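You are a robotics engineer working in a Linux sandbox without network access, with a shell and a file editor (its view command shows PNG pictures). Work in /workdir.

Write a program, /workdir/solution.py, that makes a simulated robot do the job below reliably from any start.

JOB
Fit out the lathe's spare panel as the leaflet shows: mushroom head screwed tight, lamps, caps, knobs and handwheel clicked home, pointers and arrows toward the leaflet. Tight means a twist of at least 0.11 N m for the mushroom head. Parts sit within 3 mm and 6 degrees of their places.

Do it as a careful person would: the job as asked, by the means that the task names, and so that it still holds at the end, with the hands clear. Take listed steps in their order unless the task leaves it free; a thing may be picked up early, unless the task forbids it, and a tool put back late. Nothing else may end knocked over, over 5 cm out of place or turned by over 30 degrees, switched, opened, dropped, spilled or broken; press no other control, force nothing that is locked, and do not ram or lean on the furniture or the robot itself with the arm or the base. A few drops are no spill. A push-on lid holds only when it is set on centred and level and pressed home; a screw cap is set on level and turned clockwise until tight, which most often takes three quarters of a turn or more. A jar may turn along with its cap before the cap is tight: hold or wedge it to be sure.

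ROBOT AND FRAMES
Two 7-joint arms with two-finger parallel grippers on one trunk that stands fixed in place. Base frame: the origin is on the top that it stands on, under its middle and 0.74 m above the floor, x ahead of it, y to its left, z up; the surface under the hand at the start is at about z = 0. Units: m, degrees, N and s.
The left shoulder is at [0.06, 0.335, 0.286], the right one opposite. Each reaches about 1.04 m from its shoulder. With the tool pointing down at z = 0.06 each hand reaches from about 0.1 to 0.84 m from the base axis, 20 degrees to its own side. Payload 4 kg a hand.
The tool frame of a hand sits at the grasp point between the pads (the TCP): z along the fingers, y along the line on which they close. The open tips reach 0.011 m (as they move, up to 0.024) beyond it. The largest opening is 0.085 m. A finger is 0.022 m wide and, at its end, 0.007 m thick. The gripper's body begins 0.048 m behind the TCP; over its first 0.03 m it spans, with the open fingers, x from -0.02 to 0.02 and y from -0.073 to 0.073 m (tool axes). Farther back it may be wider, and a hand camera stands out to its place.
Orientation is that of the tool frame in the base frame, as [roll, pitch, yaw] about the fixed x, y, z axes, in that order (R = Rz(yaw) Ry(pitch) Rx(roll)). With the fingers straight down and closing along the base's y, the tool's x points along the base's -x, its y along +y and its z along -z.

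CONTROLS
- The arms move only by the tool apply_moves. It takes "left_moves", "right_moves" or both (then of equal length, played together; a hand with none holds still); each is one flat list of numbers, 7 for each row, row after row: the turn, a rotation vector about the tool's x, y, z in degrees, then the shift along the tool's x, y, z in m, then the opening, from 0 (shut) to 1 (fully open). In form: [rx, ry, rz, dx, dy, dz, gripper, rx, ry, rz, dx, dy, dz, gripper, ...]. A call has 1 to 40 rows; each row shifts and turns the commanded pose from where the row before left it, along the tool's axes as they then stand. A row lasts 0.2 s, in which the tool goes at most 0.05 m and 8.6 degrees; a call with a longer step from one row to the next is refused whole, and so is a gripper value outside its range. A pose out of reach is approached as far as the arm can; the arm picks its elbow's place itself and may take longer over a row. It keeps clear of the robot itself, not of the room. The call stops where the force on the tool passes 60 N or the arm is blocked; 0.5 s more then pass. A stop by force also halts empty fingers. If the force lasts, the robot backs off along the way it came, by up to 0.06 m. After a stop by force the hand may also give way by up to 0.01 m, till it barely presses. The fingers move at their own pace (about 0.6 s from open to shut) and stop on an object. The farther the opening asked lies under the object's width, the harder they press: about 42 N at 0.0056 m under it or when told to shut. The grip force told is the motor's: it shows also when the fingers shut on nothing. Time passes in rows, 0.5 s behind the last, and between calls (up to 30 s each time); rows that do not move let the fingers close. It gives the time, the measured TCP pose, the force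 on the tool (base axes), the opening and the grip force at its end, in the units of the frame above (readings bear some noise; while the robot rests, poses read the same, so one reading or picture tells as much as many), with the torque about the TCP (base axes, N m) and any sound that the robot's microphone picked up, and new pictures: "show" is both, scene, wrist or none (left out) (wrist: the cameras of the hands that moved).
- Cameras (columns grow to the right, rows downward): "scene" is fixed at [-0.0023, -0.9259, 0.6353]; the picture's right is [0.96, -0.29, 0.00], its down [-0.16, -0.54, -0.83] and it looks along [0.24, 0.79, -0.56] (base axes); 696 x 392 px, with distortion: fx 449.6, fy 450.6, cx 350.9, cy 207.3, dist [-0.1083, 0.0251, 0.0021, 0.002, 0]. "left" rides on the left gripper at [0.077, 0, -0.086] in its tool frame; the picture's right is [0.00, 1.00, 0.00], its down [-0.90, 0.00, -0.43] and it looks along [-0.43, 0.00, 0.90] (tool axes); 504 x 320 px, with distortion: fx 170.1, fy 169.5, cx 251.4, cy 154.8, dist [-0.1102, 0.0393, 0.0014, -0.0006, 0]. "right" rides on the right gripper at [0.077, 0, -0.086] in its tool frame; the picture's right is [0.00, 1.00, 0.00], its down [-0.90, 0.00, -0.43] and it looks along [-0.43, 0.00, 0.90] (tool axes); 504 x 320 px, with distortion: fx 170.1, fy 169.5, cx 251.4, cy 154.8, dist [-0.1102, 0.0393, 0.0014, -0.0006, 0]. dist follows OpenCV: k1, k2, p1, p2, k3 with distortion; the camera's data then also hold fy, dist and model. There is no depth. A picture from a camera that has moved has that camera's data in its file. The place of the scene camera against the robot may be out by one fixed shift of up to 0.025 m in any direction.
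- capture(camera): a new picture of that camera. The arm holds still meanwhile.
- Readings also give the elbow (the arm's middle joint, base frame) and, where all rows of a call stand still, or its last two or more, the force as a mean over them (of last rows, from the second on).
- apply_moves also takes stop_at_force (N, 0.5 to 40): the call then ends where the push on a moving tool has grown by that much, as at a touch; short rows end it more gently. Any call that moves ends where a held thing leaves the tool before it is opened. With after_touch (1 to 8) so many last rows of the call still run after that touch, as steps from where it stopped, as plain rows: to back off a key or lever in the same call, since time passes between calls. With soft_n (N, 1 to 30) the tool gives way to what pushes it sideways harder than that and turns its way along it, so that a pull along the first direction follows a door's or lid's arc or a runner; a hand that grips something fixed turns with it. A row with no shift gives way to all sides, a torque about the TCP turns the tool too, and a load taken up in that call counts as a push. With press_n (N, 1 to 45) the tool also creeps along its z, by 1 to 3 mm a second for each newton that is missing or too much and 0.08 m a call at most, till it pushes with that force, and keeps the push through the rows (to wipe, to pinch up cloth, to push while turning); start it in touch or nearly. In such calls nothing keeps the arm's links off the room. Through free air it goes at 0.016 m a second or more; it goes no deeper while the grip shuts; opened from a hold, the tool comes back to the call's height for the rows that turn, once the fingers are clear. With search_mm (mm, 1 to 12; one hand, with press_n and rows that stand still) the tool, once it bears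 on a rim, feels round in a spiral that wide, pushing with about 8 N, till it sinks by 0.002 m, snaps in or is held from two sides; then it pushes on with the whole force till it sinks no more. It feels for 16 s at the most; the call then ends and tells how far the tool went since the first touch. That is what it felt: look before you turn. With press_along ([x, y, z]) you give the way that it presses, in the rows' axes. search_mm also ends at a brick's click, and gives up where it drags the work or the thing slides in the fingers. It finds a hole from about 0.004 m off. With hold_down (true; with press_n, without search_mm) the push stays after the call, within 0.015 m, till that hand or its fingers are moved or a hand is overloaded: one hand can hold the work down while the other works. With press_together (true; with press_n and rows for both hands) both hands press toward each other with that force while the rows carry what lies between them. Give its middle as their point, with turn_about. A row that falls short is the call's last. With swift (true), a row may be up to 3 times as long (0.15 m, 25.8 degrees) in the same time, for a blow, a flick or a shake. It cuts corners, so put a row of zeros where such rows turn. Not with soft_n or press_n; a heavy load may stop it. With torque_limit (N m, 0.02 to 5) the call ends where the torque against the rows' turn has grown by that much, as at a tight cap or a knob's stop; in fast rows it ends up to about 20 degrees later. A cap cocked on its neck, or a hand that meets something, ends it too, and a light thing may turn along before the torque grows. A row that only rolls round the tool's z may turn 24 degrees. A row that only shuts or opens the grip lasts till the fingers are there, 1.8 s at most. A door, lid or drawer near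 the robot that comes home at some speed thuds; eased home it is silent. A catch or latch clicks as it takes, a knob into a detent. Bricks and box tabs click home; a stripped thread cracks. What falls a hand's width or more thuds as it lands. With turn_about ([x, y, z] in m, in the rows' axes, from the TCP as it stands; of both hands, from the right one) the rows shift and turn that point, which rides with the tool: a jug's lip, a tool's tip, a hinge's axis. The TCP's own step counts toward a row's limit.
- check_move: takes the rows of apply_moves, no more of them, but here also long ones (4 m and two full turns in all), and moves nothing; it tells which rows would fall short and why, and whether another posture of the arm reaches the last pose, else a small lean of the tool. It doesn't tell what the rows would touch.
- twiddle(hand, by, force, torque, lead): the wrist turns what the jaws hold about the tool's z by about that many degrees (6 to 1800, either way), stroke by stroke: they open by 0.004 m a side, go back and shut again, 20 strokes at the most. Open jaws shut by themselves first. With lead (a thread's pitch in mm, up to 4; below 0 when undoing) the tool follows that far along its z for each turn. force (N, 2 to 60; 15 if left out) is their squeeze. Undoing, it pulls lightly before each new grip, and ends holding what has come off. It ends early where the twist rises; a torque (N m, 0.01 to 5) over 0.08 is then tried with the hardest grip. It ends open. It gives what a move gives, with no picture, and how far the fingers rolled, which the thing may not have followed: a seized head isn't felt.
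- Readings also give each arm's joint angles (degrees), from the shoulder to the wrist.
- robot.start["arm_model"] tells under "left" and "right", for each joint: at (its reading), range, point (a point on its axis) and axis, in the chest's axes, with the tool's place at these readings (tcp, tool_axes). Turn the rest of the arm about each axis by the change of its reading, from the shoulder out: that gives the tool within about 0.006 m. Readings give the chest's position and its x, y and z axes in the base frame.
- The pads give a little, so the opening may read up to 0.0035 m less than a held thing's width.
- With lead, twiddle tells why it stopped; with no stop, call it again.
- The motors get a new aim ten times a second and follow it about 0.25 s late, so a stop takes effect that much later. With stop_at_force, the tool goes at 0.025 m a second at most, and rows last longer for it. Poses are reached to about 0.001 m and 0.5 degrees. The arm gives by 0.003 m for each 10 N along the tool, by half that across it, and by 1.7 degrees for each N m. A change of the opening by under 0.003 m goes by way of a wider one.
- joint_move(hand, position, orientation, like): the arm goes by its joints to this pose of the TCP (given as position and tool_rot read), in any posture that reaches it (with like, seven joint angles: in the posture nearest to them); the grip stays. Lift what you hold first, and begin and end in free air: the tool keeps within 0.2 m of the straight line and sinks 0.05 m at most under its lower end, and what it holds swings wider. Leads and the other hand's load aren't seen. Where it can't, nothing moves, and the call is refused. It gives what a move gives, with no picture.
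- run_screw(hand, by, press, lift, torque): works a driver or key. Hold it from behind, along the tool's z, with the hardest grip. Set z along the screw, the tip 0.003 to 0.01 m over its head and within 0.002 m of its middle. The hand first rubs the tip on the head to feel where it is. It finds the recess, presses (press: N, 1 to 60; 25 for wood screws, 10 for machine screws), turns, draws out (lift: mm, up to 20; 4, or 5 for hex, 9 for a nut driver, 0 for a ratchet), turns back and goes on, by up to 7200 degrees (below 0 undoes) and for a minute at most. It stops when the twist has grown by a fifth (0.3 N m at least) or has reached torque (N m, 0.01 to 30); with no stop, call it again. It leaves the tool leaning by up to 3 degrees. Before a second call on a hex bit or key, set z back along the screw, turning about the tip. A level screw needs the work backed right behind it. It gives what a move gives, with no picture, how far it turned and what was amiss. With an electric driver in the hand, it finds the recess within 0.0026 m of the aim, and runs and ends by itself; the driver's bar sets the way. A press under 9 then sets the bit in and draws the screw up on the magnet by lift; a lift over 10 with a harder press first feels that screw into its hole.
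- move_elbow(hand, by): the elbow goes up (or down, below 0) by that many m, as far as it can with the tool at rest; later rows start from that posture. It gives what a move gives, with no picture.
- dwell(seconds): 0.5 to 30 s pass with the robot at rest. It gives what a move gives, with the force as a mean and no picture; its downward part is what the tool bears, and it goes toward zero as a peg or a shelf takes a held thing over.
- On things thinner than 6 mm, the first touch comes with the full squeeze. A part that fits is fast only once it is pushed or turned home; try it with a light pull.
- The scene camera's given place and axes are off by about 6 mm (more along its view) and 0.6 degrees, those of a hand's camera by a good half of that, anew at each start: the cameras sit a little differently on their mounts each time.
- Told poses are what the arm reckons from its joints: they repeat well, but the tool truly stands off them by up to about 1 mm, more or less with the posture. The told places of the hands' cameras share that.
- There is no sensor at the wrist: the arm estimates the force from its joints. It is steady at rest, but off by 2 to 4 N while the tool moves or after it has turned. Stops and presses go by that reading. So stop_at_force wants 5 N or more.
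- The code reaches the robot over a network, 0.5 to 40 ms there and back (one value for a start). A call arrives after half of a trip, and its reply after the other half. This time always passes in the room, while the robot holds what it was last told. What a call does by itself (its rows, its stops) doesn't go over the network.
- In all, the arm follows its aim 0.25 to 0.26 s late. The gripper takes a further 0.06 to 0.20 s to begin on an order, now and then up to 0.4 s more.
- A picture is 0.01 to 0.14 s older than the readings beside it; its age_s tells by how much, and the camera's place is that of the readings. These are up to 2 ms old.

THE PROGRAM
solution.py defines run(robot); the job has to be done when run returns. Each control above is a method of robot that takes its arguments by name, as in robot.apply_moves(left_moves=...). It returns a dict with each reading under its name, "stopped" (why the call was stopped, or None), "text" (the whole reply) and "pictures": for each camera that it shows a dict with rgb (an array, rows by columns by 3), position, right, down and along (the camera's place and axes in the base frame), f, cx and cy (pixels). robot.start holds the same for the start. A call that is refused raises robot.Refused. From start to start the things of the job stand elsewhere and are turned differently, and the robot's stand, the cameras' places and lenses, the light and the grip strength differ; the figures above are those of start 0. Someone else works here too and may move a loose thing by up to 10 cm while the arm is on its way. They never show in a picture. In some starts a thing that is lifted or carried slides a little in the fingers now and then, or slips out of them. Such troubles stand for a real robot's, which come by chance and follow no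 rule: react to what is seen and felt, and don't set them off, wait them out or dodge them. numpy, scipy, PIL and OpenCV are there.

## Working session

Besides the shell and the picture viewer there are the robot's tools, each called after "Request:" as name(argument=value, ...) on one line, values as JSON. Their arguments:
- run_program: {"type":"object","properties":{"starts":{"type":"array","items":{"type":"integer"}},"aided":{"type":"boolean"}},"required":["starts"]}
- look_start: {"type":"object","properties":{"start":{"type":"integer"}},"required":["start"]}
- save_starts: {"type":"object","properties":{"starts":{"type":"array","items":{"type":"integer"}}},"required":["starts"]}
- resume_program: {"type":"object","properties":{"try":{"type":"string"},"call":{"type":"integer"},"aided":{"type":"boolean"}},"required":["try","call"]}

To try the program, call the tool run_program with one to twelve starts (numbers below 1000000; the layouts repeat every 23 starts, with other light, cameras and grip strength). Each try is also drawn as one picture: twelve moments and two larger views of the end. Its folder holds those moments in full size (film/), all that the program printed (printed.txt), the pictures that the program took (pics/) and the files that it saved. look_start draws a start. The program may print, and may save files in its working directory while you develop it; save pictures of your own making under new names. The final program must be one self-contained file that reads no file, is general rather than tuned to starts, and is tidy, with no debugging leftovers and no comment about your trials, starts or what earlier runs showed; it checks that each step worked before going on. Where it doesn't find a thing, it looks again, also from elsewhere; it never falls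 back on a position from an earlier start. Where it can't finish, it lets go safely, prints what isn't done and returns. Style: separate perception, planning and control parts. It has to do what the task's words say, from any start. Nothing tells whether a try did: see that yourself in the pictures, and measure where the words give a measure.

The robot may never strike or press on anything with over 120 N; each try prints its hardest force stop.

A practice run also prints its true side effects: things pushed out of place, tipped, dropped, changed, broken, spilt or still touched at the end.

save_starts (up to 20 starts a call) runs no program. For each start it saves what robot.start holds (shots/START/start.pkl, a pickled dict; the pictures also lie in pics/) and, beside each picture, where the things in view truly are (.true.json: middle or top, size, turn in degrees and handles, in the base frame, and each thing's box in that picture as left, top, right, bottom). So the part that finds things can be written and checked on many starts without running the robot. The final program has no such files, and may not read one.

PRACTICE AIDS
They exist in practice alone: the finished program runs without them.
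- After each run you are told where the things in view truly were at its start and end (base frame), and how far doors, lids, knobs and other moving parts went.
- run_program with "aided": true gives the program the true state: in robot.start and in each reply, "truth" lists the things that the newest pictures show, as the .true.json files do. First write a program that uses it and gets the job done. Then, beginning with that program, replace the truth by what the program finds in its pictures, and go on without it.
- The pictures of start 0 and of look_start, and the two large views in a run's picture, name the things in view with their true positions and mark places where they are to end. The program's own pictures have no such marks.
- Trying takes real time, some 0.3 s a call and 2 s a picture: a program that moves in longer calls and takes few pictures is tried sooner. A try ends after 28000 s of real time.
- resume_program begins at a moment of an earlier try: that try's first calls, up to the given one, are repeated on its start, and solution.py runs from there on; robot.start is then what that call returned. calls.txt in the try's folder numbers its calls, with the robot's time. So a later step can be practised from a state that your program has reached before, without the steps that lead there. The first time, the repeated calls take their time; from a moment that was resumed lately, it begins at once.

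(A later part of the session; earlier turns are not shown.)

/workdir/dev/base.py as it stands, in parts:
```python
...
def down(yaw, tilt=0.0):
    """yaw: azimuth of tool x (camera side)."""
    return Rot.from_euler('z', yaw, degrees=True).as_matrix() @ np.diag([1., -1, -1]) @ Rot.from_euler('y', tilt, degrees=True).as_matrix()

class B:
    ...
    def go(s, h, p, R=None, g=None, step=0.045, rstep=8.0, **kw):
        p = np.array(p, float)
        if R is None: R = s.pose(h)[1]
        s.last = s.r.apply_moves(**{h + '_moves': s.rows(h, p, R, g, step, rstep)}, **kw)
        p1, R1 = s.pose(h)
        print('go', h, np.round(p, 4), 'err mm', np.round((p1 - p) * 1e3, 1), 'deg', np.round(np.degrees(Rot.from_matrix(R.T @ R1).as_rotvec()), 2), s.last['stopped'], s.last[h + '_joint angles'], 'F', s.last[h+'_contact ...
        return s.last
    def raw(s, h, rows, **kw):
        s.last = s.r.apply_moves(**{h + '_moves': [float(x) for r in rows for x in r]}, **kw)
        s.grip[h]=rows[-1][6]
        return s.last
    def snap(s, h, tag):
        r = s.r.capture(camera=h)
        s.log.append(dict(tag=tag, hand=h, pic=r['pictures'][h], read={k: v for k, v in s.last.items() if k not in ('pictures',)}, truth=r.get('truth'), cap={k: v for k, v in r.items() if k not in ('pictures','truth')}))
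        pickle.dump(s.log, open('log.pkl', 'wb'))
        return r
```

Request:
run_program(starts=[0])

```text
start 0: the program ran to its end; ended at 204 s after 215 calls; force stops 0; side effects: none; picture: runs/005_start0/film.png
truly, at the start (base frame, m): stop collar middle [0.469, 0.061, 0.005], turned -146.0 degrees; scale ring middle [0.368, -0.449, 0.005], turned 178.0 degrees; mushroom head middle [0.302, 0.032, 0.014], turned 161.0 degrees; pilot lamp middle [0.353, 0.169, 0.011], turned -171.0 degrees; button cap middle [0.416, 0.227, 0.015], turned -103.0 degrees; pilot lamp middle [0.204, -0.182, 0.011], turned -9.0 degrees; button cap middle [0.137, 0.123, 0.015], turned 76.0 degrees; mode knob middle [0.387, -0.547, 0.013], turned 79.0 degrees; feed knob middle [0.356, -0.371, 0.013], turned 116.0 degrees; jog key cap middle [0.138, -0.135, 0.008], turned -32.0 degrees; reset key cap middle [0.404, -0.168, 0.008], turned -173.0 degrees; handwheel middle [0.259, -0.462, 0.015], turned 5.0 degrees; leaflet middle [0.572, -0.225, 0.133], turned -81.0 degrees; notebook middle [0.62, 0.3, 0.007], turned -96.0 degrees
truly, at the end (base frame, m): stop collar middle [0.469, 0.061, 0.005], turned -146.0 degrees; scale ring middle [0.368, -0.449, 0.005], turned 178.0 degrees; mushroom head middle [0.302, 0.032, 0.014], turned 161.0 degrees; pilot lamp middle [0.353, 0.169, 0.011], turned -171.0 degrees; button cap middle [0.416, 0.227, 0.015], turned -103.0 degrees; pilot lamp middle [0.204, -0.182, 0.011], turned -9.0 degrees; button cap middle [0.137, 0.123, 0.015], turned 76.0 degrees; mode knob middle [0.387, -0.547, 0.013], turned 79.0 degrees; feed knob middle [0.356, -0.371, 0.013], turned 116.0 degrees; jog key cap middle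 [0.138, -0.135, 0.008], turned -32.0 degrees; reset key cap middle [0.404, -0.168, 0.008], turned -173.0 degrees; handwheel middle [0.259, -0.462, 0.015], turned 5.0 degrees; notebook middle [0.62, 0.3, 0.007], turned -96.0 degrees; leaflet middle [0.572, -0.225, 0.133], turned -81.0 degrees
, -14.7, 125.9, 16.4, 26.1, 45.1] F [-1.4, -3.1, 1.2] t 173.1
go left [0.353 0.169 0.07 ] err mm [-0.5 -0.5  0. ] deg [ 0.03 -0.1  -0.25] None [49.2, 43.0, 0.3, 106.2, 25.3, 61.2, 22.4] F [0.7, -0.4, 0.0] t 175.7
go left [0.353 0.169 0.1  ] err mm [ 1.3  0.9 -0.2] deg [-0.   0.2  0.1] None [6.3, 26.3, -28.8, 123.2, 21.3, 35.3, 84.9] F [2.3, -1.3, 1.5] t 179.0
go left [0.302 0.032 0.1  ] err mm [-0.5 -1.4  0.1] deg [-0.5  0.1  0.2] None [23.1, 34.2, -39.8, 113.7, 31.6, 43.7, 98.3] F [-1.1, 2.0, 0.1] t 181.8
go left [0.302 0.032 0.06 ] err mm [0.  0.7 0. ] deg [ 0.2 -0.1  0.1] None [26.0, 38.0, -35.2, 116.7, 36.8, 36.3, 94.0] F [-0.4, 0.9, -0.2] t 183.5
go left [0.302 0.032 0.06 ] err mm [ 0.4 -0.4  0.4] deg [-0.04  0.1   0.09] None [10.3, 54.5, -47.6, 98.4, 21.4, 59.2, 116.9] F [-2.4, -1.0, 2.9] t 185.8
go left [0.302 0.032 0.06 ] err mm [ 0.4 -0.1 -0.2] deg [-0.1  0.  -0.3] None [44.0, 33.0, -9.2, 116.9, 9.7, 30.8, 29.6] F [0.1, -1.0, -0.5] t 190.0
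go left [0.302 0.032 0.07 ] err mm [-0.9  0.2  1.3] deg [0.21 0.2  0.16] None [63.6, 49.6, 1.0, 88.2, 15.2, 74.4, 19.1] F [-1.2, -1.5, 0.0] t 192.6
go left [0.302 0.032 0.1  ] err mm [ 0.6 -0.4 -0.5] deg [-0.  -0.1 -0.2] None [35.4, 29.5, -21.1, 114.6, 16.6, 38.8, 67.8] F [0.8, -0.8, -1.4] t 196.1
go left [0.469 0.061 0.1  ] err mm [-0.2  0.1 -0.7] deg [0.1 0.3 0.2] None [13.1, 42.4, -32.5, 93.5, 26.9, 52.4, 124.5] F [-1.5, -1.4, 2.6] t 199.0
go left [0.469 0.061 0.06 ] err mm [ 0.2 -0.2  1. ] deg [-0.1  0.2  0.2] None [14.5, 45.8, -30.5, 95.2, 29.4, 47.5, 122.4] F [-0.5, 1.3, 1.2] t 200.8
go left [0.469 0.061 0.06 ] err mm [-0.3  0.2 -0.2] deg [ 0.44 -0.   -0.09] None [9.4, 61.4, -36.8, 69.4, 17.6, 77.9, 137.5] F [0.5, -1.4, 2.9] t 203.3
time: 204.3
left_position: [0.469, 0.0613, 0.0601]
left_tool_rot: [-179.6, -24.9, -179.9]
left_contact_force: [0.9, -0.1, 2.3]
left_mean force: [0.73, -0.57, 2.18]
left_moment: [-0.07, -0.01, -0.01]
left_opening: 0.0852
left_grip_force: 0.0
left_joint angles: [9.4, 61.3, -36.7, 69.4, 17.6, 77.9, 137.4]
left_elbow: [0.4229, 0.277, 0.4912]
right_position: [0.3306, -0.4504, 0.3002]
right_tool_rot: [179.8, 0.0, -180.0]
right_contact_force: [-0.6, -0.2, -0.3]
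right_mean force: [-0.7, -0.18, -0.29]
right_moment: [0.14, -0.21, 0.02]
right_opening: 0.0852
right_grip_force: 0.0
right_joint angles: [-80.1, 52.5, -118.7, 107.0, 45.0, 100.7, 138.7]
right_elbow: [0.1021, -0.6579, 0.5459]
chest position: [-0.0, -0.0001, 0.2859]
chest axes: [[1.0, 0.0, 0.0], [0.0, 1.0, 0.0], [0.0, 0.0, 1.0]]
```

```bash
cd /workdir; grep ^go runs/005_start0/printed.txt | cut -c1-170 | sed -n '1,28p'; cat > dev/vis.py <<'E'
import numpy as np, cv2, pickle
from scipy.spatial.transform import Rotation as Rot
def rpy(a): return Rot.from_euler('xyz', a, degrees=True).as_matrix()
def camRT(pic):
    R=np.array([pic['right'],pic['down'],pic['along']]).T
    u,_,vt=np.linalg.svd(R); return u@vt,np.array(pic['position'],float)
def proj(pic,P,RT=None):
    R,t=RT or camRT(pic)
    Q=(np.asarray(P)-t)@R
    x=Q[...,0]/Q[...,2]; y=Q[...,1]/Q[...,2]; k1,k2,p1,p2,k3=pic['dist']; r2=x*x+y*y
    d=1+k1*r2+k2*r2*r2+k3*r2**3
    return np.stack([pic['f']*(x*d+2*p1*x*y+p2*(r2+2*x*x))+pic['cx'],pic['fy']*(y*d+p1*(r2+2*y*y)+2*p2*x*y)+pic['cy']],-1)
def lookat(pic,c,half,n,RT=None):
    R,t=RT or camRT(pic); a=np.array(c)-t; a/=np.linalg.norm(a); r=np.cross(a,[0,0,1.]); r/=np.linalg.norm(r); d=np.cross(a,r)
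    g=np.linspace(-half,half,n); P=np.array(c)+g[None,:,None]*r+g[:,None,None]*d
    uv=proj(pic,P,RT).astype(np.float32)
    return cv2.remap(pic['rgb'],uv[...,0],uv[...,1],cv2.INTER_CUBIC)[...,::-1].copy()
E
python3 -c "
from dev.vis import *
L=pickle.load(open('runs/005_start0/log.pkl','rb'))
C=dict(fk=(.356,-.371,.013),sr=(.368,-.449,.005),hw=(.259,-.462,.015),mk=(.387,-.547,.013),bc=(.416,.227,.015),pl=(.353,.169,.011),mh=(.302,.032,.014))
rows=[np.hstack([lookat(l['pic'],c,.022 if k=='pl' else .036,220) for l in L if l['tag']==k]) for k,c in C.items()]
cv2.imwrite('v/a.png',np.vstack(rows))
for l in L[:3]+L[-2:]:
    R,t=camRT(l['pic']); h=l['hand']; Rt=rpy(l['read'][h+'_tool_rot']); print(Rt.T@(t-l['read'][h+'_position']), Rot.from_matrix(Rt.T@R).as_euler('xyz',degrees=True))
"
```

```text
go left [0.35 0.4  0.35] err mm [ 0.   0.9 -0.4] deg [ 0.2 -0.2 -0.1] None [-93.7, 17.5, -99.0, 98.9, 17.2, 84.0, 172.3] F [-0.4, -1.2, -0.1] t 3.7
go right [ 0.33 -0.19  0.2 ] err mm [-0.2  0.1  0.2] deg [ 0.1 -0.  -0.1] None [-13.3, 12.3, -47.2, 119.0, 11.4, 53.1, 139.9] F [0.2, 0.0, -0.3] t 5.0
go right [ 0.33 -0.19  0.13] err mm [-0.1  0.3  0. ] deg [ 0.   0.2 -0.1] None [-5.8, 21.4, -41.6, 125.9, 21.9, 40.1, 129.2] F [-0.6, 0.2, 0.2] t 6.9
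go right [ 0.36  -0.1    0.115] err mm [ 0.3  0.7 -1.2] deg [0.1 0.  0.3] None [10.6, 30.7, -37.3, 114.4, 26.8, 43.6, 115.8] F [-0.2, -1.4, 0.3] t 9.0
go right [ 0.36  -0.27   0.115] err mm [ 0.2 -0.2  0.4] deg [-0.2  0.1 -0.1] None [-21.5, 24.0, -41.6, 126.8, 25.8, 37.7, 141.6] F [0.5, -0.4, -0.2] t 11.5
go right [ 0.3  -0.19  0.15] err mm [-0.1  0.   0.3] deg [ 0.1 -0.4  0. ] None [-10.8, 34.1, -45.6, 110.8, 11.3, 66.0, 139.6] F [0.5, -0.7, 0.4] t 13.8
go right [ 0.31 -0.1   0.12] err mm [-0.4  0.7 -1.2] deg [ 0.1  0.4 -0. ] None [3.3, 42.8, -43.5, 102.8, 12.2, 64.0, 129.6] F [-0.5, -0.6, 0.4] t 16.1
go right [ 0.31 -0.27  0.12] err mm [-0.2  0.1  0.8] deg [-0.36 -0.3  -0.09] None [-21.2, 36.0, -42.7, 114.7, 16.6, 62.8, 148.6] F [0.6, -0.5, -0.6] t 18.4
go right [ 0.25 -0.1   0.12] err mm [ 0.4 -0.4 -0.4] deg [ 0.14 -0.2  -0.09] None [4.9, 38.1, -45.0, 112.8, 9.6, 56.7, 126.3] F [-0.1, 0.1, 0.7] t 21.1
go right [ 0.25 -0.22  0.12] err mm [-0.5 -0.2  0.8] deg [ 0.   0.3 -0. ] None [-14.7, 33.3, -46.1, 122.6, 12.7, 56.6, 139.8] F [-0.3, -0.4, -0.3] t 23.2
go right [ 0.31 -0.19  0.15] err mm [ 0.2 -0.6 -0.5] deg [-0.2  0.1  0.3] None [-0.6, 14.4, -34.7, 127.4, 12.2, 41.2, 92.2] F [1.0, -1.4, 0.2] t 26.1
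go right [ 0.31  -0.12   0.115] err mm [ 0.3  0.6 -0.5] deg [ 0.1 -0.6  0.4] None [24.1, 22.2, -20.5, 123.5, 13.3, 36.9, 35.7] F [2.5, -4.2, 0.4] t 28.8
go right [ 0.3   -0.22   0.115] err mm [-0.5 -0.5 -0.5] deg [-0.1  0.2  0.1] None [5.9, 15.5, -21.6, 134.7, 10.7, 31.1, 53.9] F [1.5, -1.6, 0.6] t 30.9
go right [ 0.3   -0.32   0.115] err mm [ 0.1 -0.4 -0.5] deg [ 0.   0.3 -0. ] None [-15.6, 13.0, -19.9, 138.3, 8.2, 29.7, 78.9] F [3.3, -3.5, -0.4] t 33.0
go right [ 0.31  -0.12   0.125] err mm [-0.2 -0.4  0.9] deg [-0.11  0.2  -0.16] None [53.4, 37.8, -5.3, 102.0, 21.7, 72.6, 19.1] F [1.5, -0.6, 1.8] t 36.8
go right [ 0.31  -0.22   0.125] err mm [ 0.6  0.2 -0.6] deg [-0.11  0.2  -0.16] None [46.3, 31.1, -3.3, 117.4, 26.8, 62.3, 21.5] F [3.5, -1.1, 1.7] t 39.6
go right [ 0.31 -0.19  0.15] err mm [0.2 0.  0.4] deg [-0.3 -0.3  0.1] None [29.1, 11.4, -0.4, 128.0, 0.8, 40.9, 14.9] F [2.8, -4.5, 0.9] t 42.8
go right [ 0.28 -0.19  0.13] err mm [-0.2  0.2 -0.5] deg [ 0.1 -0.1  0.1] None [37.6, 11.3, 6.3, 134.4, -2.3, 34.5, -29.7] F [4.2, -4.7, 1.9] t 45.6
go right [ 0.26  -0.1    0.115] err mm [0.1 1.  0. ] deg [-0.2  0.1  0.1] None [53.6, 18.1, 5.6, 128.2, -2.8, 33.9, -45.9] F [3.4, -4.8, 0.3] t 47.8
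go right [ 0.3   -0.25   0.115] err mm [-1.  -0.7  0.4] deg [ 0.2 -0.2  0. ] None [25.4, 12.7, 9.0, 137.0, -4.4, 30.6, -12.8] F [4.1, -3.6, 1.7] t 50.1
go right [ 0.24  -0.17   0.125] err mm [ 0.3  0.6 -0.5] deg [-0.1   0.2  -0.17] None [27.3, 28.2, 2.4, 118.7, -15.0, 61.5, -14.2] F [3.6, -3.7, 0.2] t 52.6
go right [ 0.3  -0.19  0.15] err mm [0.  0.1 0.2] deg [ 0.1 -0.1  0.1] None [46.3, 10.2, 19.1, 130.1, -5.4, 40.3, -68.6] F [1.3, -4.7, 1.7] t 55.5
go right [ 0.31  -0.19   0.115] err mm [-0.4 -0.6 -0.7] deg [-0.2  0.4  0.1] None [50.8, 17.2, 26.6, 131.8, -13.4, 33.8, -104.0] F [2.5, -2.3, 0.6] t 58.2
go right [ 0.31  -0.08   0.115] err mm [ 0.  -0.4  0. ] deg [-0.   0.1  0. ] None [63.4, 23.6, 24.3, 120.4, -15.1, 39.0, -119.0] F [2.3, -2.2, 1.4] t 60.4
go right [ 0.31 -0.08  0.2 ] err mm [ 0.   0.  -0.1] deg [0.2 0.  0.2] None [67.4, 14.1, 27.7, 113.3, -7.9, 54.2, -126.1] F [2.6, -2.5, 0.4] t 62.3
go right [ 0.33 -0.3   0.2 ] err mm [-0.6 -0.7  0. ] deg [ 0.4  0.1 -0. ] None [34.3, 3.0, 30.5, 126.1, -2.5, 51.2, -2.2] F [1.9, -4.2, 1.1] t 66.2
go right [ 0.33 -0.45  0.2 ] err mm [ 1.  -0.7  0.7] deg [-0.1 -0.2 -0. ] None [7.7, 6.7, 35.4, 122.4, -4.7, 52.0, 120.4] F [2.2, -1.7, -0.6] t 70.2
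go right [ 0.376 -0.381  0.1  ] err mm [-1.3  0.5  0. ] deg [ 0.2 -0.2 -0.1] None [12.3, 22.8, 27.5, 127.5, -18.4, 33.7, 119.0] F [2.4, -2.4, 1.2] t 72.5
[ 0.0763462   0.00093299 -0.08456688] [-2.54682486e+01 -3.89819799e-02  9.00875322e+01]
[ 0.07654637  0.00073334 -0.08446653] [-2.54926333e+01 -7.28083965e-02  9.00831142e+01]
[ 0.07626302  0.000512   -0.0844997 ] [-2.54475783e+01 -5.29604713e-02  9.00984005e+01]
[ 7.69008344e-02 -3.36923051e-05 -8.60320901e-02] [-2.54274091e+01 -2.12591507e-02  9.01555546e+01]
[ 7.67832833e-02 -4.09006077e-05 -8.58537462e-02] [-2.54694334e+01  2.53549608e-02  9.00998728e+01]
```

View /workdir/v/a.png

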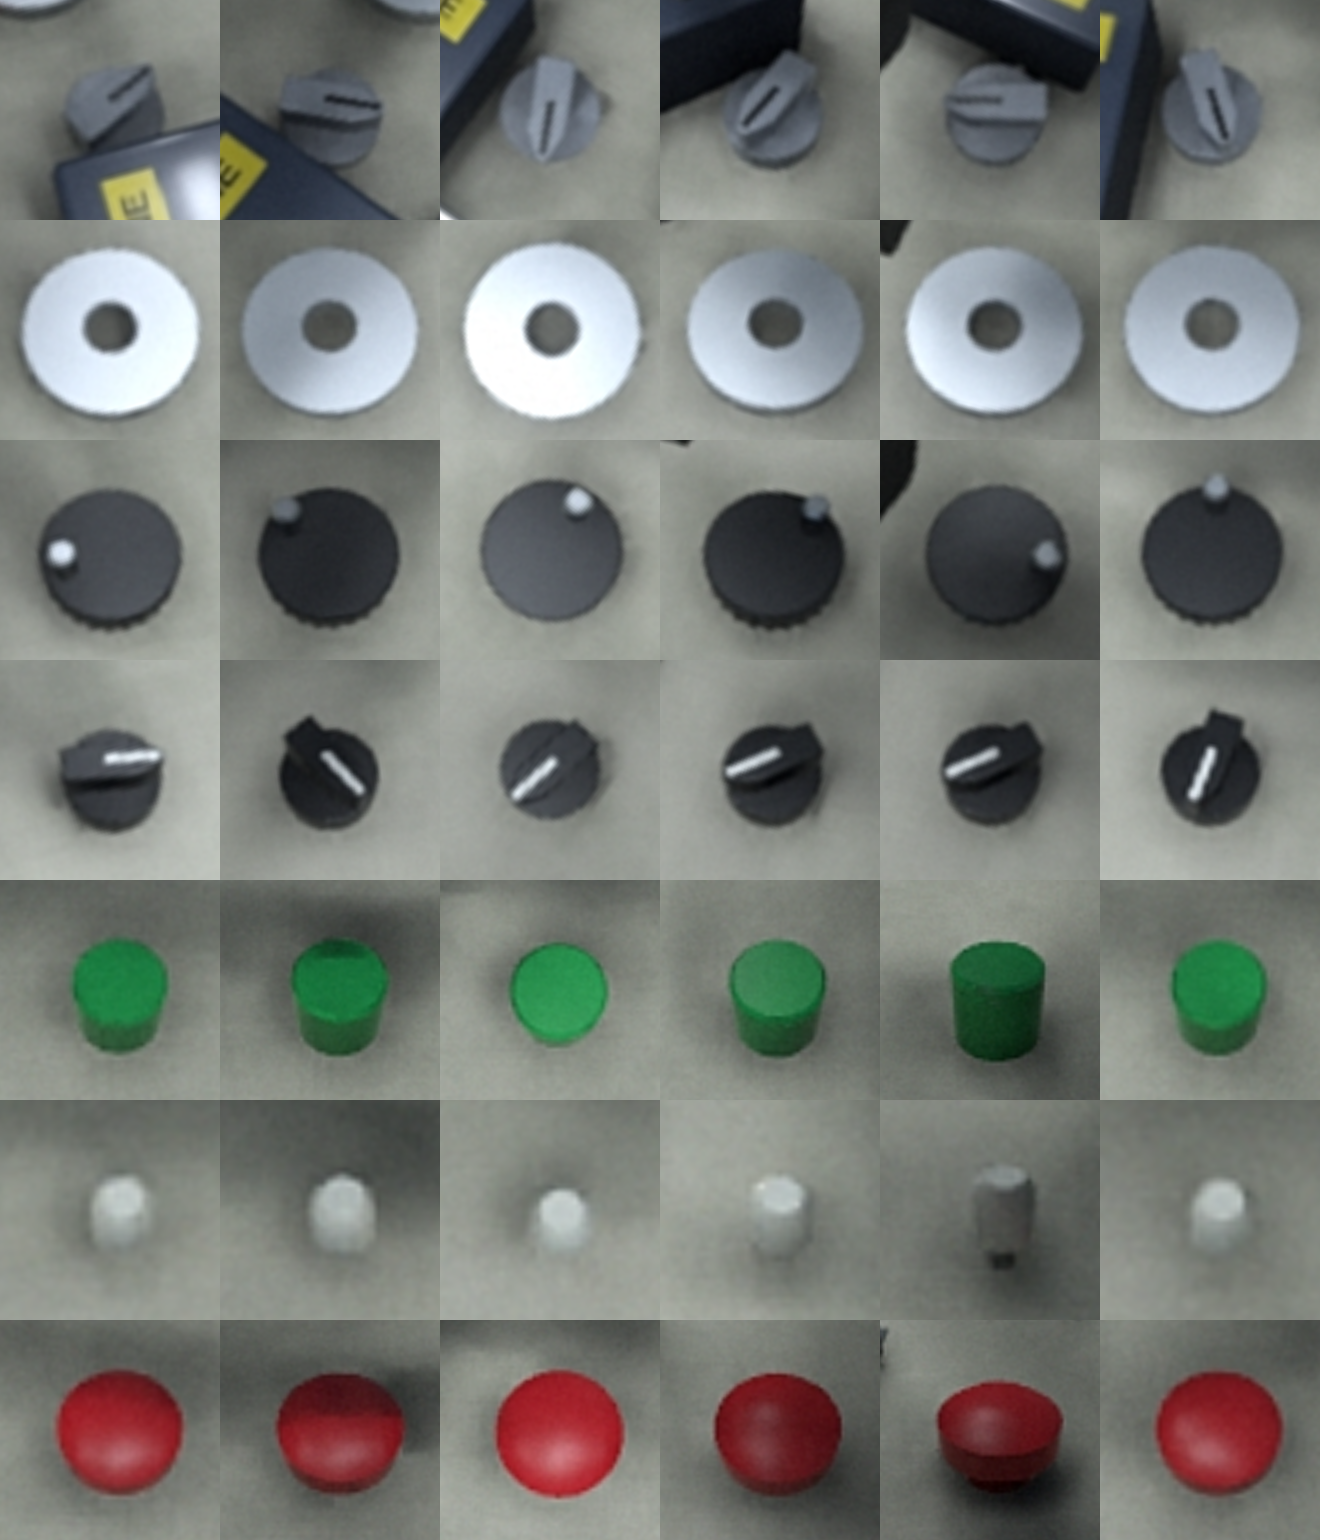

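```bash
cd /workdir; cat > dev/ba.py <<'E'
from dev.vis import *
from scipy.optimize import least_squares
np.set_printoptions(precision=3,suppress=True,linewidth=160)
LL=pickle.load(open('runs/005_start0/log.pkl','rb'))
for h in ('right','left'):
    o=[]
    for l in LL:
        if l['hand']!=h: continue
        R,t=camRT(l['pic']); Rt=rpy(l['read'][h+'_tool_rot']); o.append(np.r_[1e3*Rt.T@(t-l['read'][h+'_position']), Rot.from_matrix(Rt.T@R).as_euler('xyz',degrees=True)])
    print(h,np.mean(o,0),np.std(o,0))
L=[l for l in LL if l['tag']=='panel'][:24]
def RT(pic,c):
    R,t=camRT(pic); return R@Rot.from_rotvec(c[:3]).as_matrix(), t+R@c[3:6]
def intr(pic,c):
    p=dict(pic)
    if len(c)>6:
        p['f']=pic['f']+c[6]; p['fy']=pic['fy']+c[7]; p['cx']=pic['cx']+c[8]; p['cy']=pic['cy']+c[9]; p['dist']=pic['dist']+np.r_[c[10:14],0]
    return p
S=.0004
def grid(z):
    xs=.41-np.arange(530)*S; ys=0-np.arange(930)*S
    return np.stack(np.broadcast_arrays(xs[:,None],ys[None,:],z),-1)
gm=np.zeros((320,504),np.uint8)
st=np.max([cv2.GaussianBlur(l['pic']['rgb'].mean(2),(0,0),1) for l in LL if l['hand']=='right'],0)
gm=cv2.dilate((st<115).astype(np.uint8),np.ones((7,7)))
gm[:150]=0
def ortho(pic,c,z):
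    G=grid(z); uv=proj(intr(pic,c),G,RT(pic,c)).astype(np.float32)
    R,t=RT(pic,c)
    im=cv2.remap(pic['rgb'],uv[...,0],uv[...,1],cv2.INTER_CUBIC)
    ok=(cv2.remap(1-gm,uv[...,0],uv[...,1],cv2.INTER_NEAREST)>0)&((G-t)@R[:,2]>.02)
    return im,ok
if __name__=='__main__':
    c=np.zeros(6)
    for z in (.036,.04,.044,.048):
        O=[ortho(l['pic'],c,z) for l in L]
        A=np.array([np.where(ok,im.mean(2),np.nan) for im,ok in O]); med=np.nanmedian(A,0)
        print(z,np.nanmean(np.abs(np.diff(med,axis=1))**2))
    O=[ortho(l['pic'],c,.04) for l in L]
    med=np.nanmedian([np.where(ok[...,None],im,np.nan).astype(np.float32) for im,ok in O],0)
    cv2.imwrite('v/a.png',med[...,::-1])
E
python3 -m dev.ba 2>&1 | grep -v Warn
```

```text
[ WARN:0@13.054] global loadsave.cpp:1063 imwrite_ Unsupported depth image for selected encoder is fallbacked to CV_8U.
right [ 76.591   0.358 -84.63  -25.479  -0.014  90.096] [0.914 0.671 0.284 0.045 0.041 0.032]
left [ 76.698  -0.044 -86.019 -25.452  -0.023  90.111] [0.156 0.181 0.179 0.03  0.039 0.028]
0.036 4.191574256487329
0.04 4.342126630153927
0.044 4.612037469563314
0.048 4.654935087208581
```

View /workdir/v/a.png

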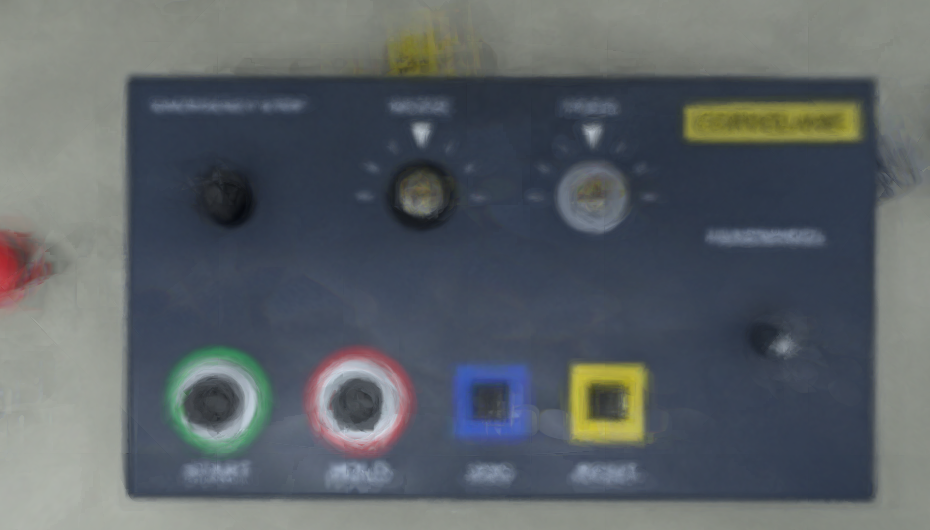

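```bash
cd /workdir; cat > dev/ba2.py <<'E'
from dev.ba import *
for h in ('right','left'):
    A=[];y=[]
    for l in LL:
        if l['hand']!=h: continue
        R,t=camRT(l['pic']); Rt=rpy(l['read'][h+'_tool_rot']); A.append(np.hstack([Rt,np.eye(3)])); y.append(t-l['read'][h+'_position'])
    A=np.vstack(A);y=np.concatenate(y); x=np.linalg.lstsq(A,y,rcond=None)[0]; print(h,x*1e3,np.std(A@x-y)*1e3)
# feature patches (col,row,halfw,halfh)
F=[(180,106,36,14),(280,106,34,14),(421,120,40,30),(592,120,40,30),(700,122,30,28),(835,122,32,28),(735,237,36,16),(800,237,34,16),(216,473,40,15),(360,473,40,15),(490,473,36,15),(608,473,40,15)]
c=np.zeros(6); z=.045
def hp(im): g=np.log(im.mean(2).astype(np.float32)+10); return g-cv2.GaussianBlur(g,(0,0),8)
for it in range(3):
    O=[ortho(l['pic'],c,z) for l in L]; H=[hp(im) for im,ok in O]
    med=np.nan_to_num(np.nanmedian([np.where(ok,h,np.nan) for h,(im,ok) in zip(H,O)],0)).astype(np.float32)
    G=grid(z); obs=[]
    for i,(h,(im,ok)) in enumerate(zip(H,O)):
        for j,(x,y,a,b) in enumerate(F):
            m=16
            if not ok[y-b-4:y+b+4,x-a-4:x+a+4].all(): continue
            r=cv2.matchTemplate(h[y-b-m:y+b+m,x-a-m:x+a+m],med[y-b:y+b,x-a:x+a],cv2.TM_CCOEFF_NORMED)
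            _,v,_,(px,py)=cv2.minMaxLoc(r)
            if v<.8 or min(px,py)<1 or max(px,py)>2*m-1: continue
            f=lambda a,b,c:(a-c)/(2*(a-2*b+c))
            dx=px-m+f(*r[py,px-1:px+2]); dy=py-m+f(*r[py-1:py+2,px])
            obs.append((i,j,proj(intr(L[i]['pic'],c),G[y,x]+[-dy*S,-dx*S,0],RT(L[i]['pic'],c))))
    P0=np.array([G[y,x][:2] for x,y,a,b in F])
    def res(p,n):
        cc=p[:n]; P=np.c_[p[n+1:].reshape(-1,2),np.full(len(F),p[n])]
        return np.concatenate([proj(intr(L[i]['pic'],cc),P[j],RT(L[i]['pic'],cc))-uv for i,j,uv in obs])
    s=least_squares(res,np.r_[c,z,P0.ravel()],args=(6,),x_scale='jac'); c=s.x[:6]; z=s.x[6]
    print(len(obs),'rms',np.std(s.fun),'rot deg',np.degrees(c[:3]),'t mm',c[3:]*1e3,'z',z)
s2=least_squares(res,np.r_[c,np.zeros(8),z,P0.ravel()],args=(14,),x_scale='jac'); print(np.std(s2.fun),np.degrees(s2.x[:3]),s2.x[3:6]*1e3,s2.x[6:14],s2.x[14])
# per view shift
def res3(p,n):
    cc=p[:n]; P=np.c_[p[n+1:n+1+2*len(F)].reshape(-1,2),np.full(len(F),p[n])]; D=p[n+1+2*len(F):].reshape(-1,3)
    return np.concatenate([proj(intr(L[i]['pic'],cc),P[j]+D[i],RT(L[i]['pic'],cc))-uv for i,j,uv in obs]+[D.ravel()*200])
for n in (6,14):
    s3=least_squares(res3,np.r_[c,np.zeros(n-6),z,P0.ravel(),np.zeros(3*len(L))],args=(n,),x_scale='jac'); print(np.std(s3.fun[:2*len(obs)]),np.degrees(s3.x[:3]),s3.x[3:6]*1e3,s3.x[6:n],s3.x[n])
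    if n==6: D=s3.x[-3*len(L):].reshape(-1,3); print((D*1e3).T.round(1)); pickle.dump((s3.x[:6],s3.x[6],D),open('dev/cal0.pkl','wb'))
O=[ortho(l['pic'],c,z) for l in L]
med=np.nanmedian([np.where(ok[...,None],im,np.nan).astype(np.float32) for im,ok in O],0); np.save('dev/ortho.npy',med)
cv2.imwrite('v/a.png',cv2.resize(med[...,::-1],None,fx=1.6,fy=1.6,interpolation=cv2.INTER_CUBIC).clip(0,255).astype(np.uint8))
E
python3 -m dev.ba2 2>&1 | grep -v -i Warn
```

```text
right [ 76.591   0.358 -84.63  -25.479  -0.014  90.096] [0.914 0.671 0.284 0.045 0.041 0.032]
left [ 76.698  -0.044 -86.019 -25.452  -0.023  90.111] [0.156 0.181 0.179 0.03  0.039 0.028]
right [ 76.798  -0.01  -86.208   0.47    0.889  -1.714] 0.169612238448177
left [ 76.825  -0.032 -86.038   0.155   0.072  -0.026] 0.15870193125765564
157 rms 0.2272885576243102 rot deg [ 0.138  0.067 -0.202] t mm [ 0.594  0.218 -1.661] z 0.04339870228819448
171 rms 0.21272551174996984 rot deg [ 0.109  0.085 -0.204] t mm [ 0.558  0.094 -1.63 ] z 0.043280781554920975
171 rms 0.21235535790186882 rot deg [ 0.109  0.085 -0.205] t mm [ 0.558  0.095 -1.629] z 0.04327806333104299
0.19491030885289928 [ 0.187  0.065 -0.192] [ 0.15  -0.191 -1.894] [ 0.378  0.436 -0.469 -0.506 -0.002  0.001  0.     0.   ] 0.043235223701559085
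0.12375049225934144 [ 0.154  0.063 -0.154] [ 0.629  0.274 -1.64 ] [] 0.0432624406510153
[[-0.2 -0.  -0.   0.4 -0.1 -0.   0.2 -0.1  0.4 -0.3 -0.2 -0.2 -0.1  0.3  0.5 -0.1 -0.  -0.2 -0.2 -0.1  0.1  0.1 -0.1  0.1]
 [-0.1 -0.1  0.1  0.2 -0.1  0.1  0.  -0.1  0.1  0.   0.3 -0.1  0.1  0.2 -0.1 -0.1 -0.1 -0.   0.2  0.1 -0.1  0.1  0.1 -0.7]
 [ 0.1 -0.   0.1 -0.3  0.4  0.1 -0.1  0.3 -0.1 -0.1  0.1 -0.1 -0.3  0.3  0.  -0.3 -0.3  0.3 -0.6  0.3 -0.3 -0.4  0.1  0.5]]
0.10153575384663287 [ 0.231  0.152 -0.227] [ 0.098  0.283 -1.832] [ 0.33   0.158 -0.311 -0.236 -0.     0.     0.     0.001] 0.04320445705928959
```

View /workdir/v/a.png

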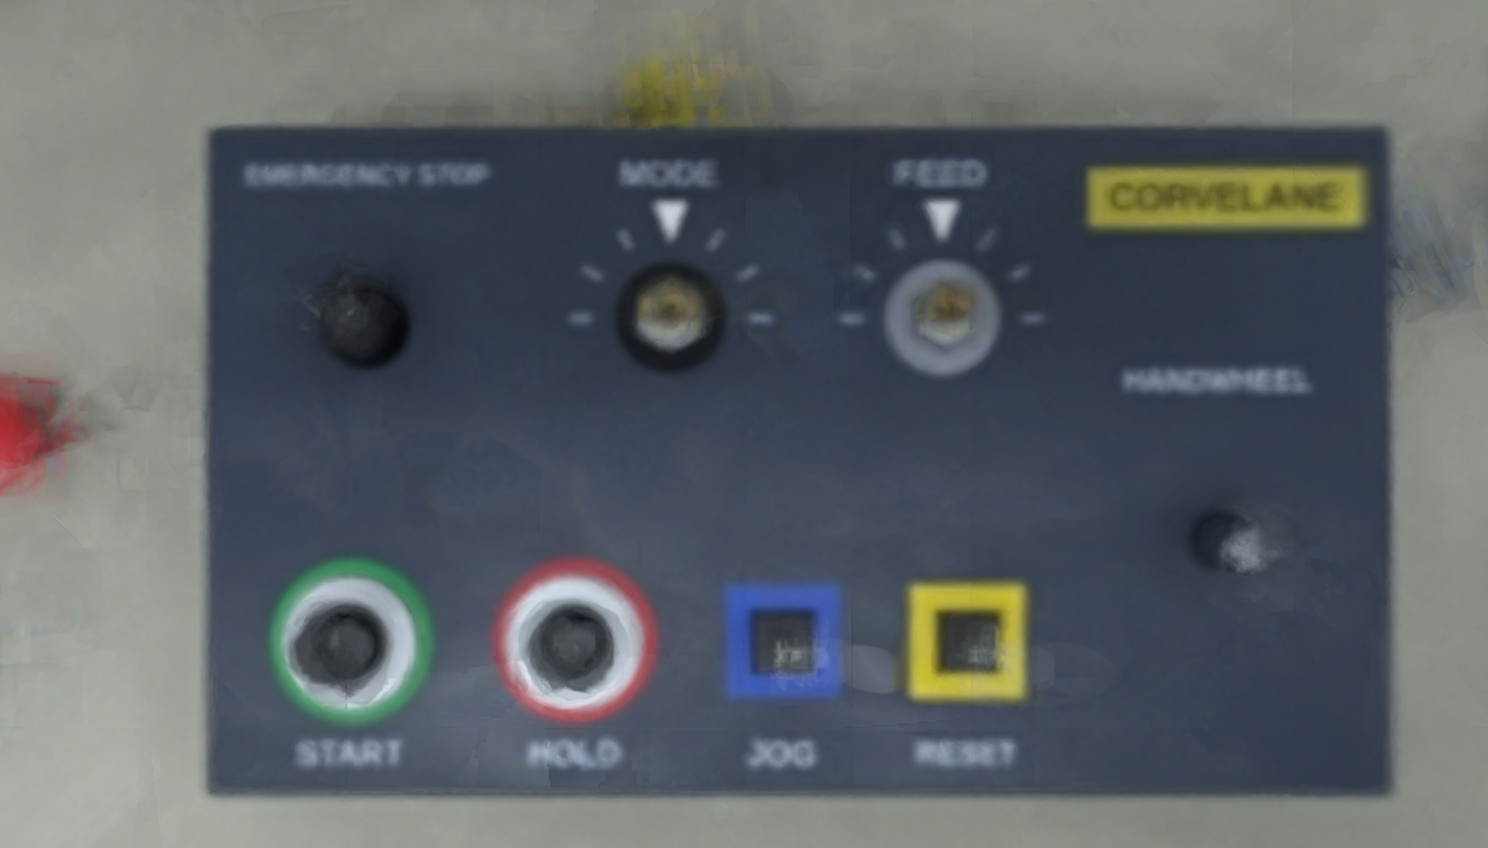

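```bash
cd /workdir; cat > dev/posts.py <<'E'
from dev.ba import *
c,z,D=pickle.load(open('dev/cal0.pkl','rb'))
def w(col,row): return (.41-((row+.5)/1.6-.5)*S, -((col+.5)/1.6-.5)*S)
C=dict(es=w(366,320),st=w(351,641),jog=w(783,641),mode=w(670,318),hw=w(1230,543))
def side(pic,p,RTT,half=.022,n=220):
    R,t=RTT; a=p-t; a[2]=0; a/=np.linalg.norm(a); r=np.cross(a,[0,0,1.])
    g=(np.arange(n)-n/2+.5)*2*half/n; P=p+g[None,:,None]*r+(.014-g[:,None,None])*np.array([0,0,1.])
    uv=proj(pic,P,RTT).astype(np.float32)
    im=cv2.remap(pic['rgb'],uv[...,0],uv[...,1],cv2.INTER_CUBIC)[...,::-1]
    im=(255*(im/255.)**.6).astype(np.uint8)
    for k in range(0,36,5): y=int(n/2+(14-k)*5); cv2.line(im,(0,y),(12 if k%10==0 else 6,y),(0,0,255))
    cv2.line(im,(n//2,0),(n//2,8),(0,0,255))
    return im
rows=[]
for k,xy in C.items():
    p=np.array([*xy,z]); cand=[]
    for i,l in enumerate(L):
        R,t=RT(l['pic'],c); t=t-D[i]; uv=proj(l['pic'],p+[0,0,.012],(R,t)).astype(int)
        if not(25<uv[0]<480 and 25<uv[1]<300) or gm[uv[1]-8:uv[1]+8,uv[0]-8:uv[0]+8].any(): continue
        d=t-p; el=np.degrees(np.arctan2(d[2],np.hypot(*d[:2]))); cand.append((np.cos(np.radians(el))/((p-t)@R[:,2]),i,el,(R,t)))
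    cand.sort(key=lambda x:-x[0]); ims=[]
    for s,i,el,rt in cand[:6]:
        im=side(L[i]['pic'],p,rt); cv2.putText(im,f'{i} el{el:.0f}',(20,14),0,.45,(255,255,255)); ims.append(im)
    rows.append(np.hstack(ims))
cv2.imwrite('v/a.png',np.vstack(rows))
E
python3 -m dev.posts 2>&1 | grep -v -i Warn
```

```text
right [ 76.591   0.358 -84.63  -25.479  -0.014  90.096] [0.914 0.671 0.284 0.045 0.041 0.032]
left [ 76.698  -0.044 -86.019 -25.452  -0.023  90.111] [0.156 0.181 0.179 0.03  0.039 0.028]
```

View /workdir/v/a.png

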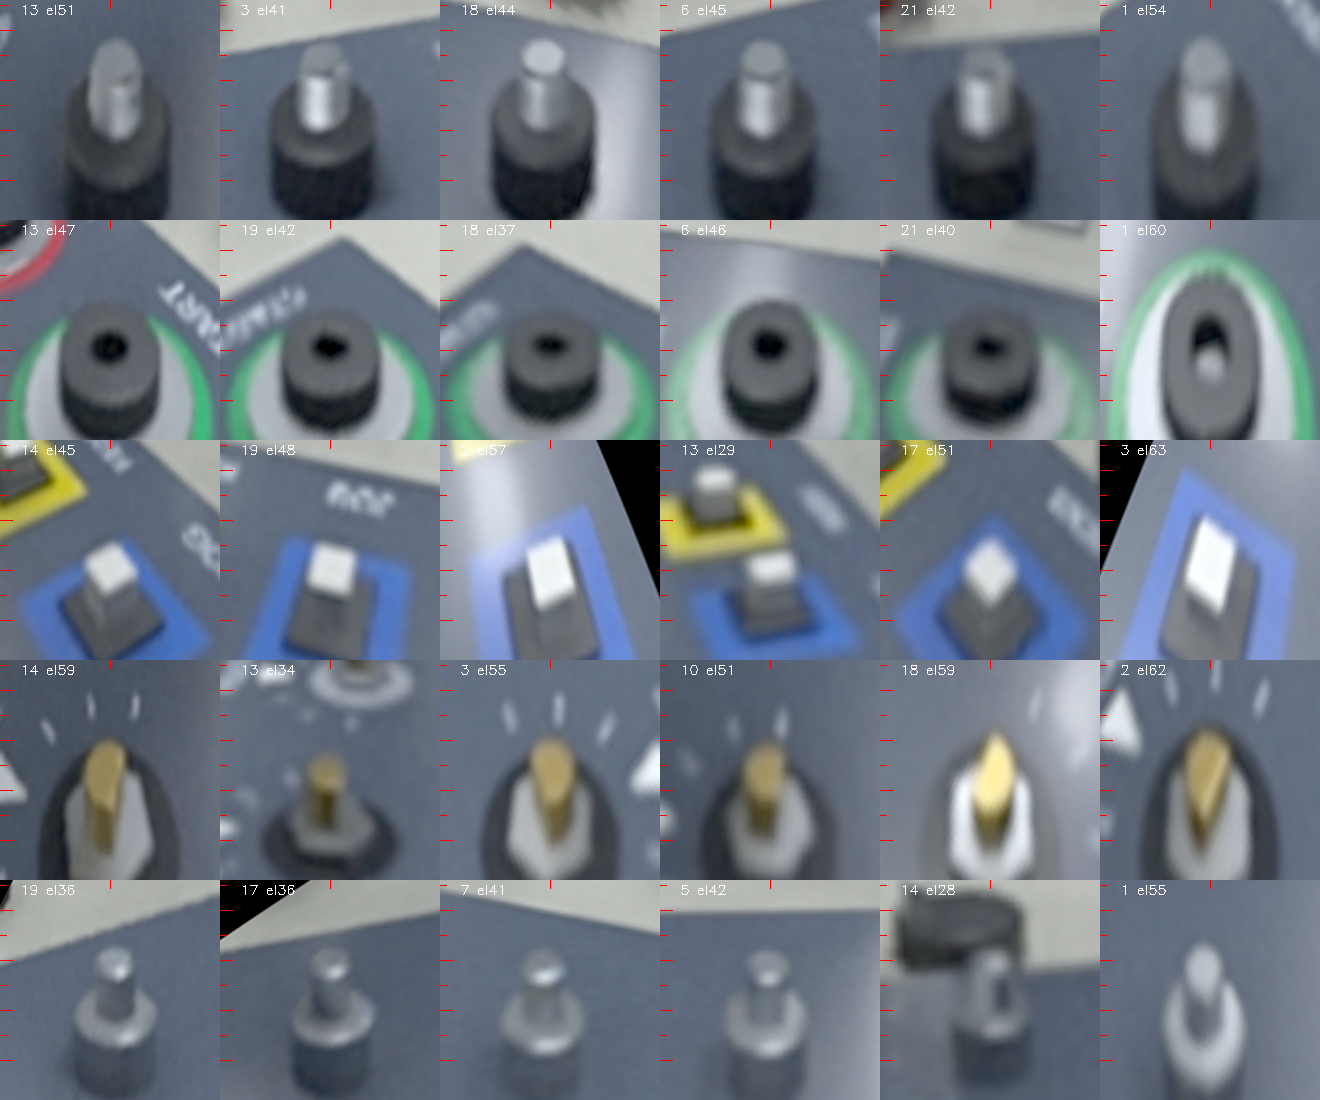

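```bash
cd /workdir; cat > dev/meas.py <<'E'
import numpy as np, cv2
from scipy.ndimage import map_coordinates
from scipy.optimize import least_squares
np.set_printoptions(precision=2,suppress=True)
M=np.nan_to_num(np.load('dev/ortho.npy'))
def offs(P,N,R=2.0):
    t=np.arange(-R,R+.01,.1); Q=(P[:,None]+t[None,:,None]*N[:,None])/.4
    pr=np.stack([map_coordinates(M[...,c],[Q[...,1],Q[...,0]],order=3) for c in range(3)],-1)
    g=np.linalg.norm(np.gradient(pr,axis=1),axis=2); g=np.maximum(g-.6*g.max(1,keepdims=True),0)
    return (g*t).sum(1)/g.sum(1)
def circ(p):
    a=np.linspace(0,6.283,90); N=np.c_[np.cos(a),np.sin(a)]; return p[:2]+p[2]*N,N
def rect(p):
    s=np.linspace(-.85,.85,30); o=np.ones(30)
    P=np.vstack([np.c_[o,s],np.c_[-o,s],np.c_[s,o],np.c_[s,-o]])*p[2:4]/2; N=np.repeat([[1,0],[-1,0],[0,1],[0,-1]],30,0)
    a=np.radians(p[4]); R=np.array([[np.cos(a),-np.sin(a)],[np.sin(a),np.cos(a)]]); return P@R.T+p[:2],N@R.T
def fit(f,p):
    p=np.array(p,float)
    for i in range(4):
        P,N=f(p); Q=P+offs(P,N)[:,None]*N
        p=least_squares(lambda q:((f(q)[0]-Q)*N).sum(1),p,loss='soft_l1',f_scale=.1).x
    return p
k=.25
pan=fit(rect,[799*k,460*k,295,167,0]); print(pan)
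a=np.radians(pan[4]); R=np.array([[np.cos(a),-np.sin(a)],[np.sin(a),np.cos(a)]])
loc=lambda p:((p[:2]-pan[:2])@R)*[1,-1]
for n,f,p in [('start',circ,[351*k,641*k,20.5]),('hold',circ,[575*k,641*k,20.5]),('sb',circ,[351*k,641*k,16.5]),('hb',circ,[575*k,641*k,16.5]),('jog',rect,[783*k,641*k,29,29,0]),('reset',rect,[967*k,641*k,29,29,0]),('jogi',rect,[783*k,641*k,16,16,0]),('reseti',rect,[967*k,641*k,16,16,0]),('mode',circ,[670*k,318*k,14]),('feed',circ,[942*k,318*k,14]),('label',rect,[1227*k,198*k,70,15,0]),('es',circ,[366*k,322*k,10]),('hw',circ,[1226*k,543*k,8])]:
    q=fit(f,p); print(n,loc(q),q[2:])
for n,p in dict(tri_tl=(652,201),tri_tr=(688,201),tri_b=(670,245),t2l=(924,201),t2r=(960,201),t2b=(942,245),tick0=(569,318),tick1=(593,318),hw0=(1123,370),hw1=(1311,392),es0=(246,165),es1=(490,185),st0=(298,741),st1=(402,767)).items(): print(n,loc((np.array(p)+.5)*k-.2))
print('world',.41-pan[1]*1e-3-.00047,-pan[0]*1e-3-.00089)
E
python3 dev/meas.py
```

```text
[199.57 115.26 295.88 167.42  -0.01]
start [-110.94  -43.04] [18.17]
hold [-54.56 -43.4 ] [18.21]
sb [-112.36  -45.36] [16.4]
hb [-56.06 -45.36] [16.93]
jog [ -4.   -44.88] [28.51 28.09 -0.  ]
reset [ 42.03 -44.97] [28.47 28.33 -0.17]
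jogi [ -4.28 -44.9 ] [15.73 16.22  0.3 ]
reseti [ 41.94 -45.03] [15.62 15.87  0.72]
mode [-32.05  36.06] [13.84]
feed [35.85 36.  ] [14.24]
label [106.67  66.06] [68.74 14.74  0.01]
es [-108.35   33.98] [10.91]
hw [106.21 -20.16] [8.17]
tri_tl [-36.63  65.09]
tri_tr [-27.63  65.09]
tri_b [-32.13  54.09]
t2l [31.37 65.08]
t2r [40.37 65.07]
t2b [35.87 54.08]
tick0 [-57.39  35.85]
tick1 [-51.39  35.85]
hw0 [81.11 22.81]
hw1 [128.11  17.3 ]
es0 [-138.13   74.12]
es1 [-77.13  69.1 ]
st0 [-125.16  -69.88]
st1 [-99.16 -76.39]
world 0.2942699426810322 -0.20046043442744624
```

```bash
cd /workdir; cat > dev/e3.py <<'E'
def run(robot):
    b = B(robot)
    def show(r,h,tag): print(tag, r['time'], r[h+'_position'], r[h+'_tool_rot'], r[h+'_opening'], r[h+'_grip_force'], r['stopped'])
    b.go('left',[0.30,0.13,0.35],down(180))
    show(b.last,'left','start')
    for i in range(2): show(robot.dwell(seconds=0.5),'left','dwell')
    for i in range(2): show(b.raw('left',[[0,0,0,0,0,0,1]]),'left','zero')
    for i in range(4): show(b.raw('left',[[0,0,0,0.0003,0.0003,0,1]]),'left','+.3')
    for i in range(4): show(b.raw('left',[[0,0,0,-0.0003,-0.0003,0,1]]),'left','-.3')
    show(b.raw('left',[[0,0,0,0,0,0.02,1]]),'left','z20')
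    show(b.raw('left',[[0,0,0,0,0,0,1]]),'left','zero')
    show(b.raw('left',[[0,0,0,0,0,0.005,1]]*4),'left','z20')
    show(b.raw('left',[[0,0,0,0,0,0.005,1]]*4+[[0,0,0,0,0,0,1]]*3),'left','z20')
    show(b.raw('left',[[0,0,0,0,0,-0.02,1]]*3),'left','z-60')
    b.go('right',[0.30,-0.2,0.38],down(270))
    b.go('right',[0.30,-0.03,0.38],down(270,-64.5))
    for yaw,g in [(180,1),(270,1),(270,.4),(270,.1)]:
        b.go('left',[0.30,0.13,0.35],down(yaw),g); b.last=robot.dwell(seconds=1); b.snap('right','grip')
    b.go('left',[0.30,0.33,0.35],down(270),1)
    b.go('right',[0.30,-0.1,0.35],down(315,-45));b.last=robot.dwell(seconds=1); b.snap('right','pole')
    b.go('right',[0.25,-0.1,0.25],down(315,0));b.last=robot.dwell(seconds=1); b.snap('right','pole')
    t0=b.last['time']
    b.last=robot.joint_move(hand='right',position=[0.2,-0.02,0.25],orientation=[180,0,0],like=[60,10,0,110,0,60,-60]); print(b.last['text'][:900], b.last['time']-t0)
    b.snap('right','pole')
    b.go('right',[0.12,-0.06,0.25],down(-70,0));b.last=robot.dwell(seconds=1); b.snap('right','pole')
    b.go('right',[0.30,-0.03,0.20],down(-90,-0))
    b.go('right',[0.30,-0.03,0.20],down(-90,-75))
    for name,p,z,w in [('bc',(.416,.227),.036,.045),('pl',(.353,.169),.034,.03)]:
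        b.go('left',[*p,.2],down(270),w/.085); b.go('left',[*p,.07],down(270)); b.go('left',[*p,z],down(270),step=.01); b.snap('left',name+'0')
        show(b.raw('left',[[0,0,0,0,0,0,0]]),'left','shut'); b.snap('left',name+'1')
        b.go('left',[*p,.1],down(270),step=.02); b.snap('left',name+'2')
        b.go('left',[.3,.10,.30],down(270)); b.go('left',[.3,.02,.30],down(270,0)); b.snap('right',name+'3');b.snap('left',name+'4')
        b.go('left',[.3,.10,.30],down(270));b.go('left',[*p,.07],down(270)); b.go('left',[*p,z],down(270),step=.005)
        show(b.raw('left',[[0,0,0,0,0,0,w/.085]]),'left','open')
        b.go('left',[*p,.2],down(270),step=.02)
E
cat dev/base.py dev/e3.py > solution.py
```

```text
(no output)
```

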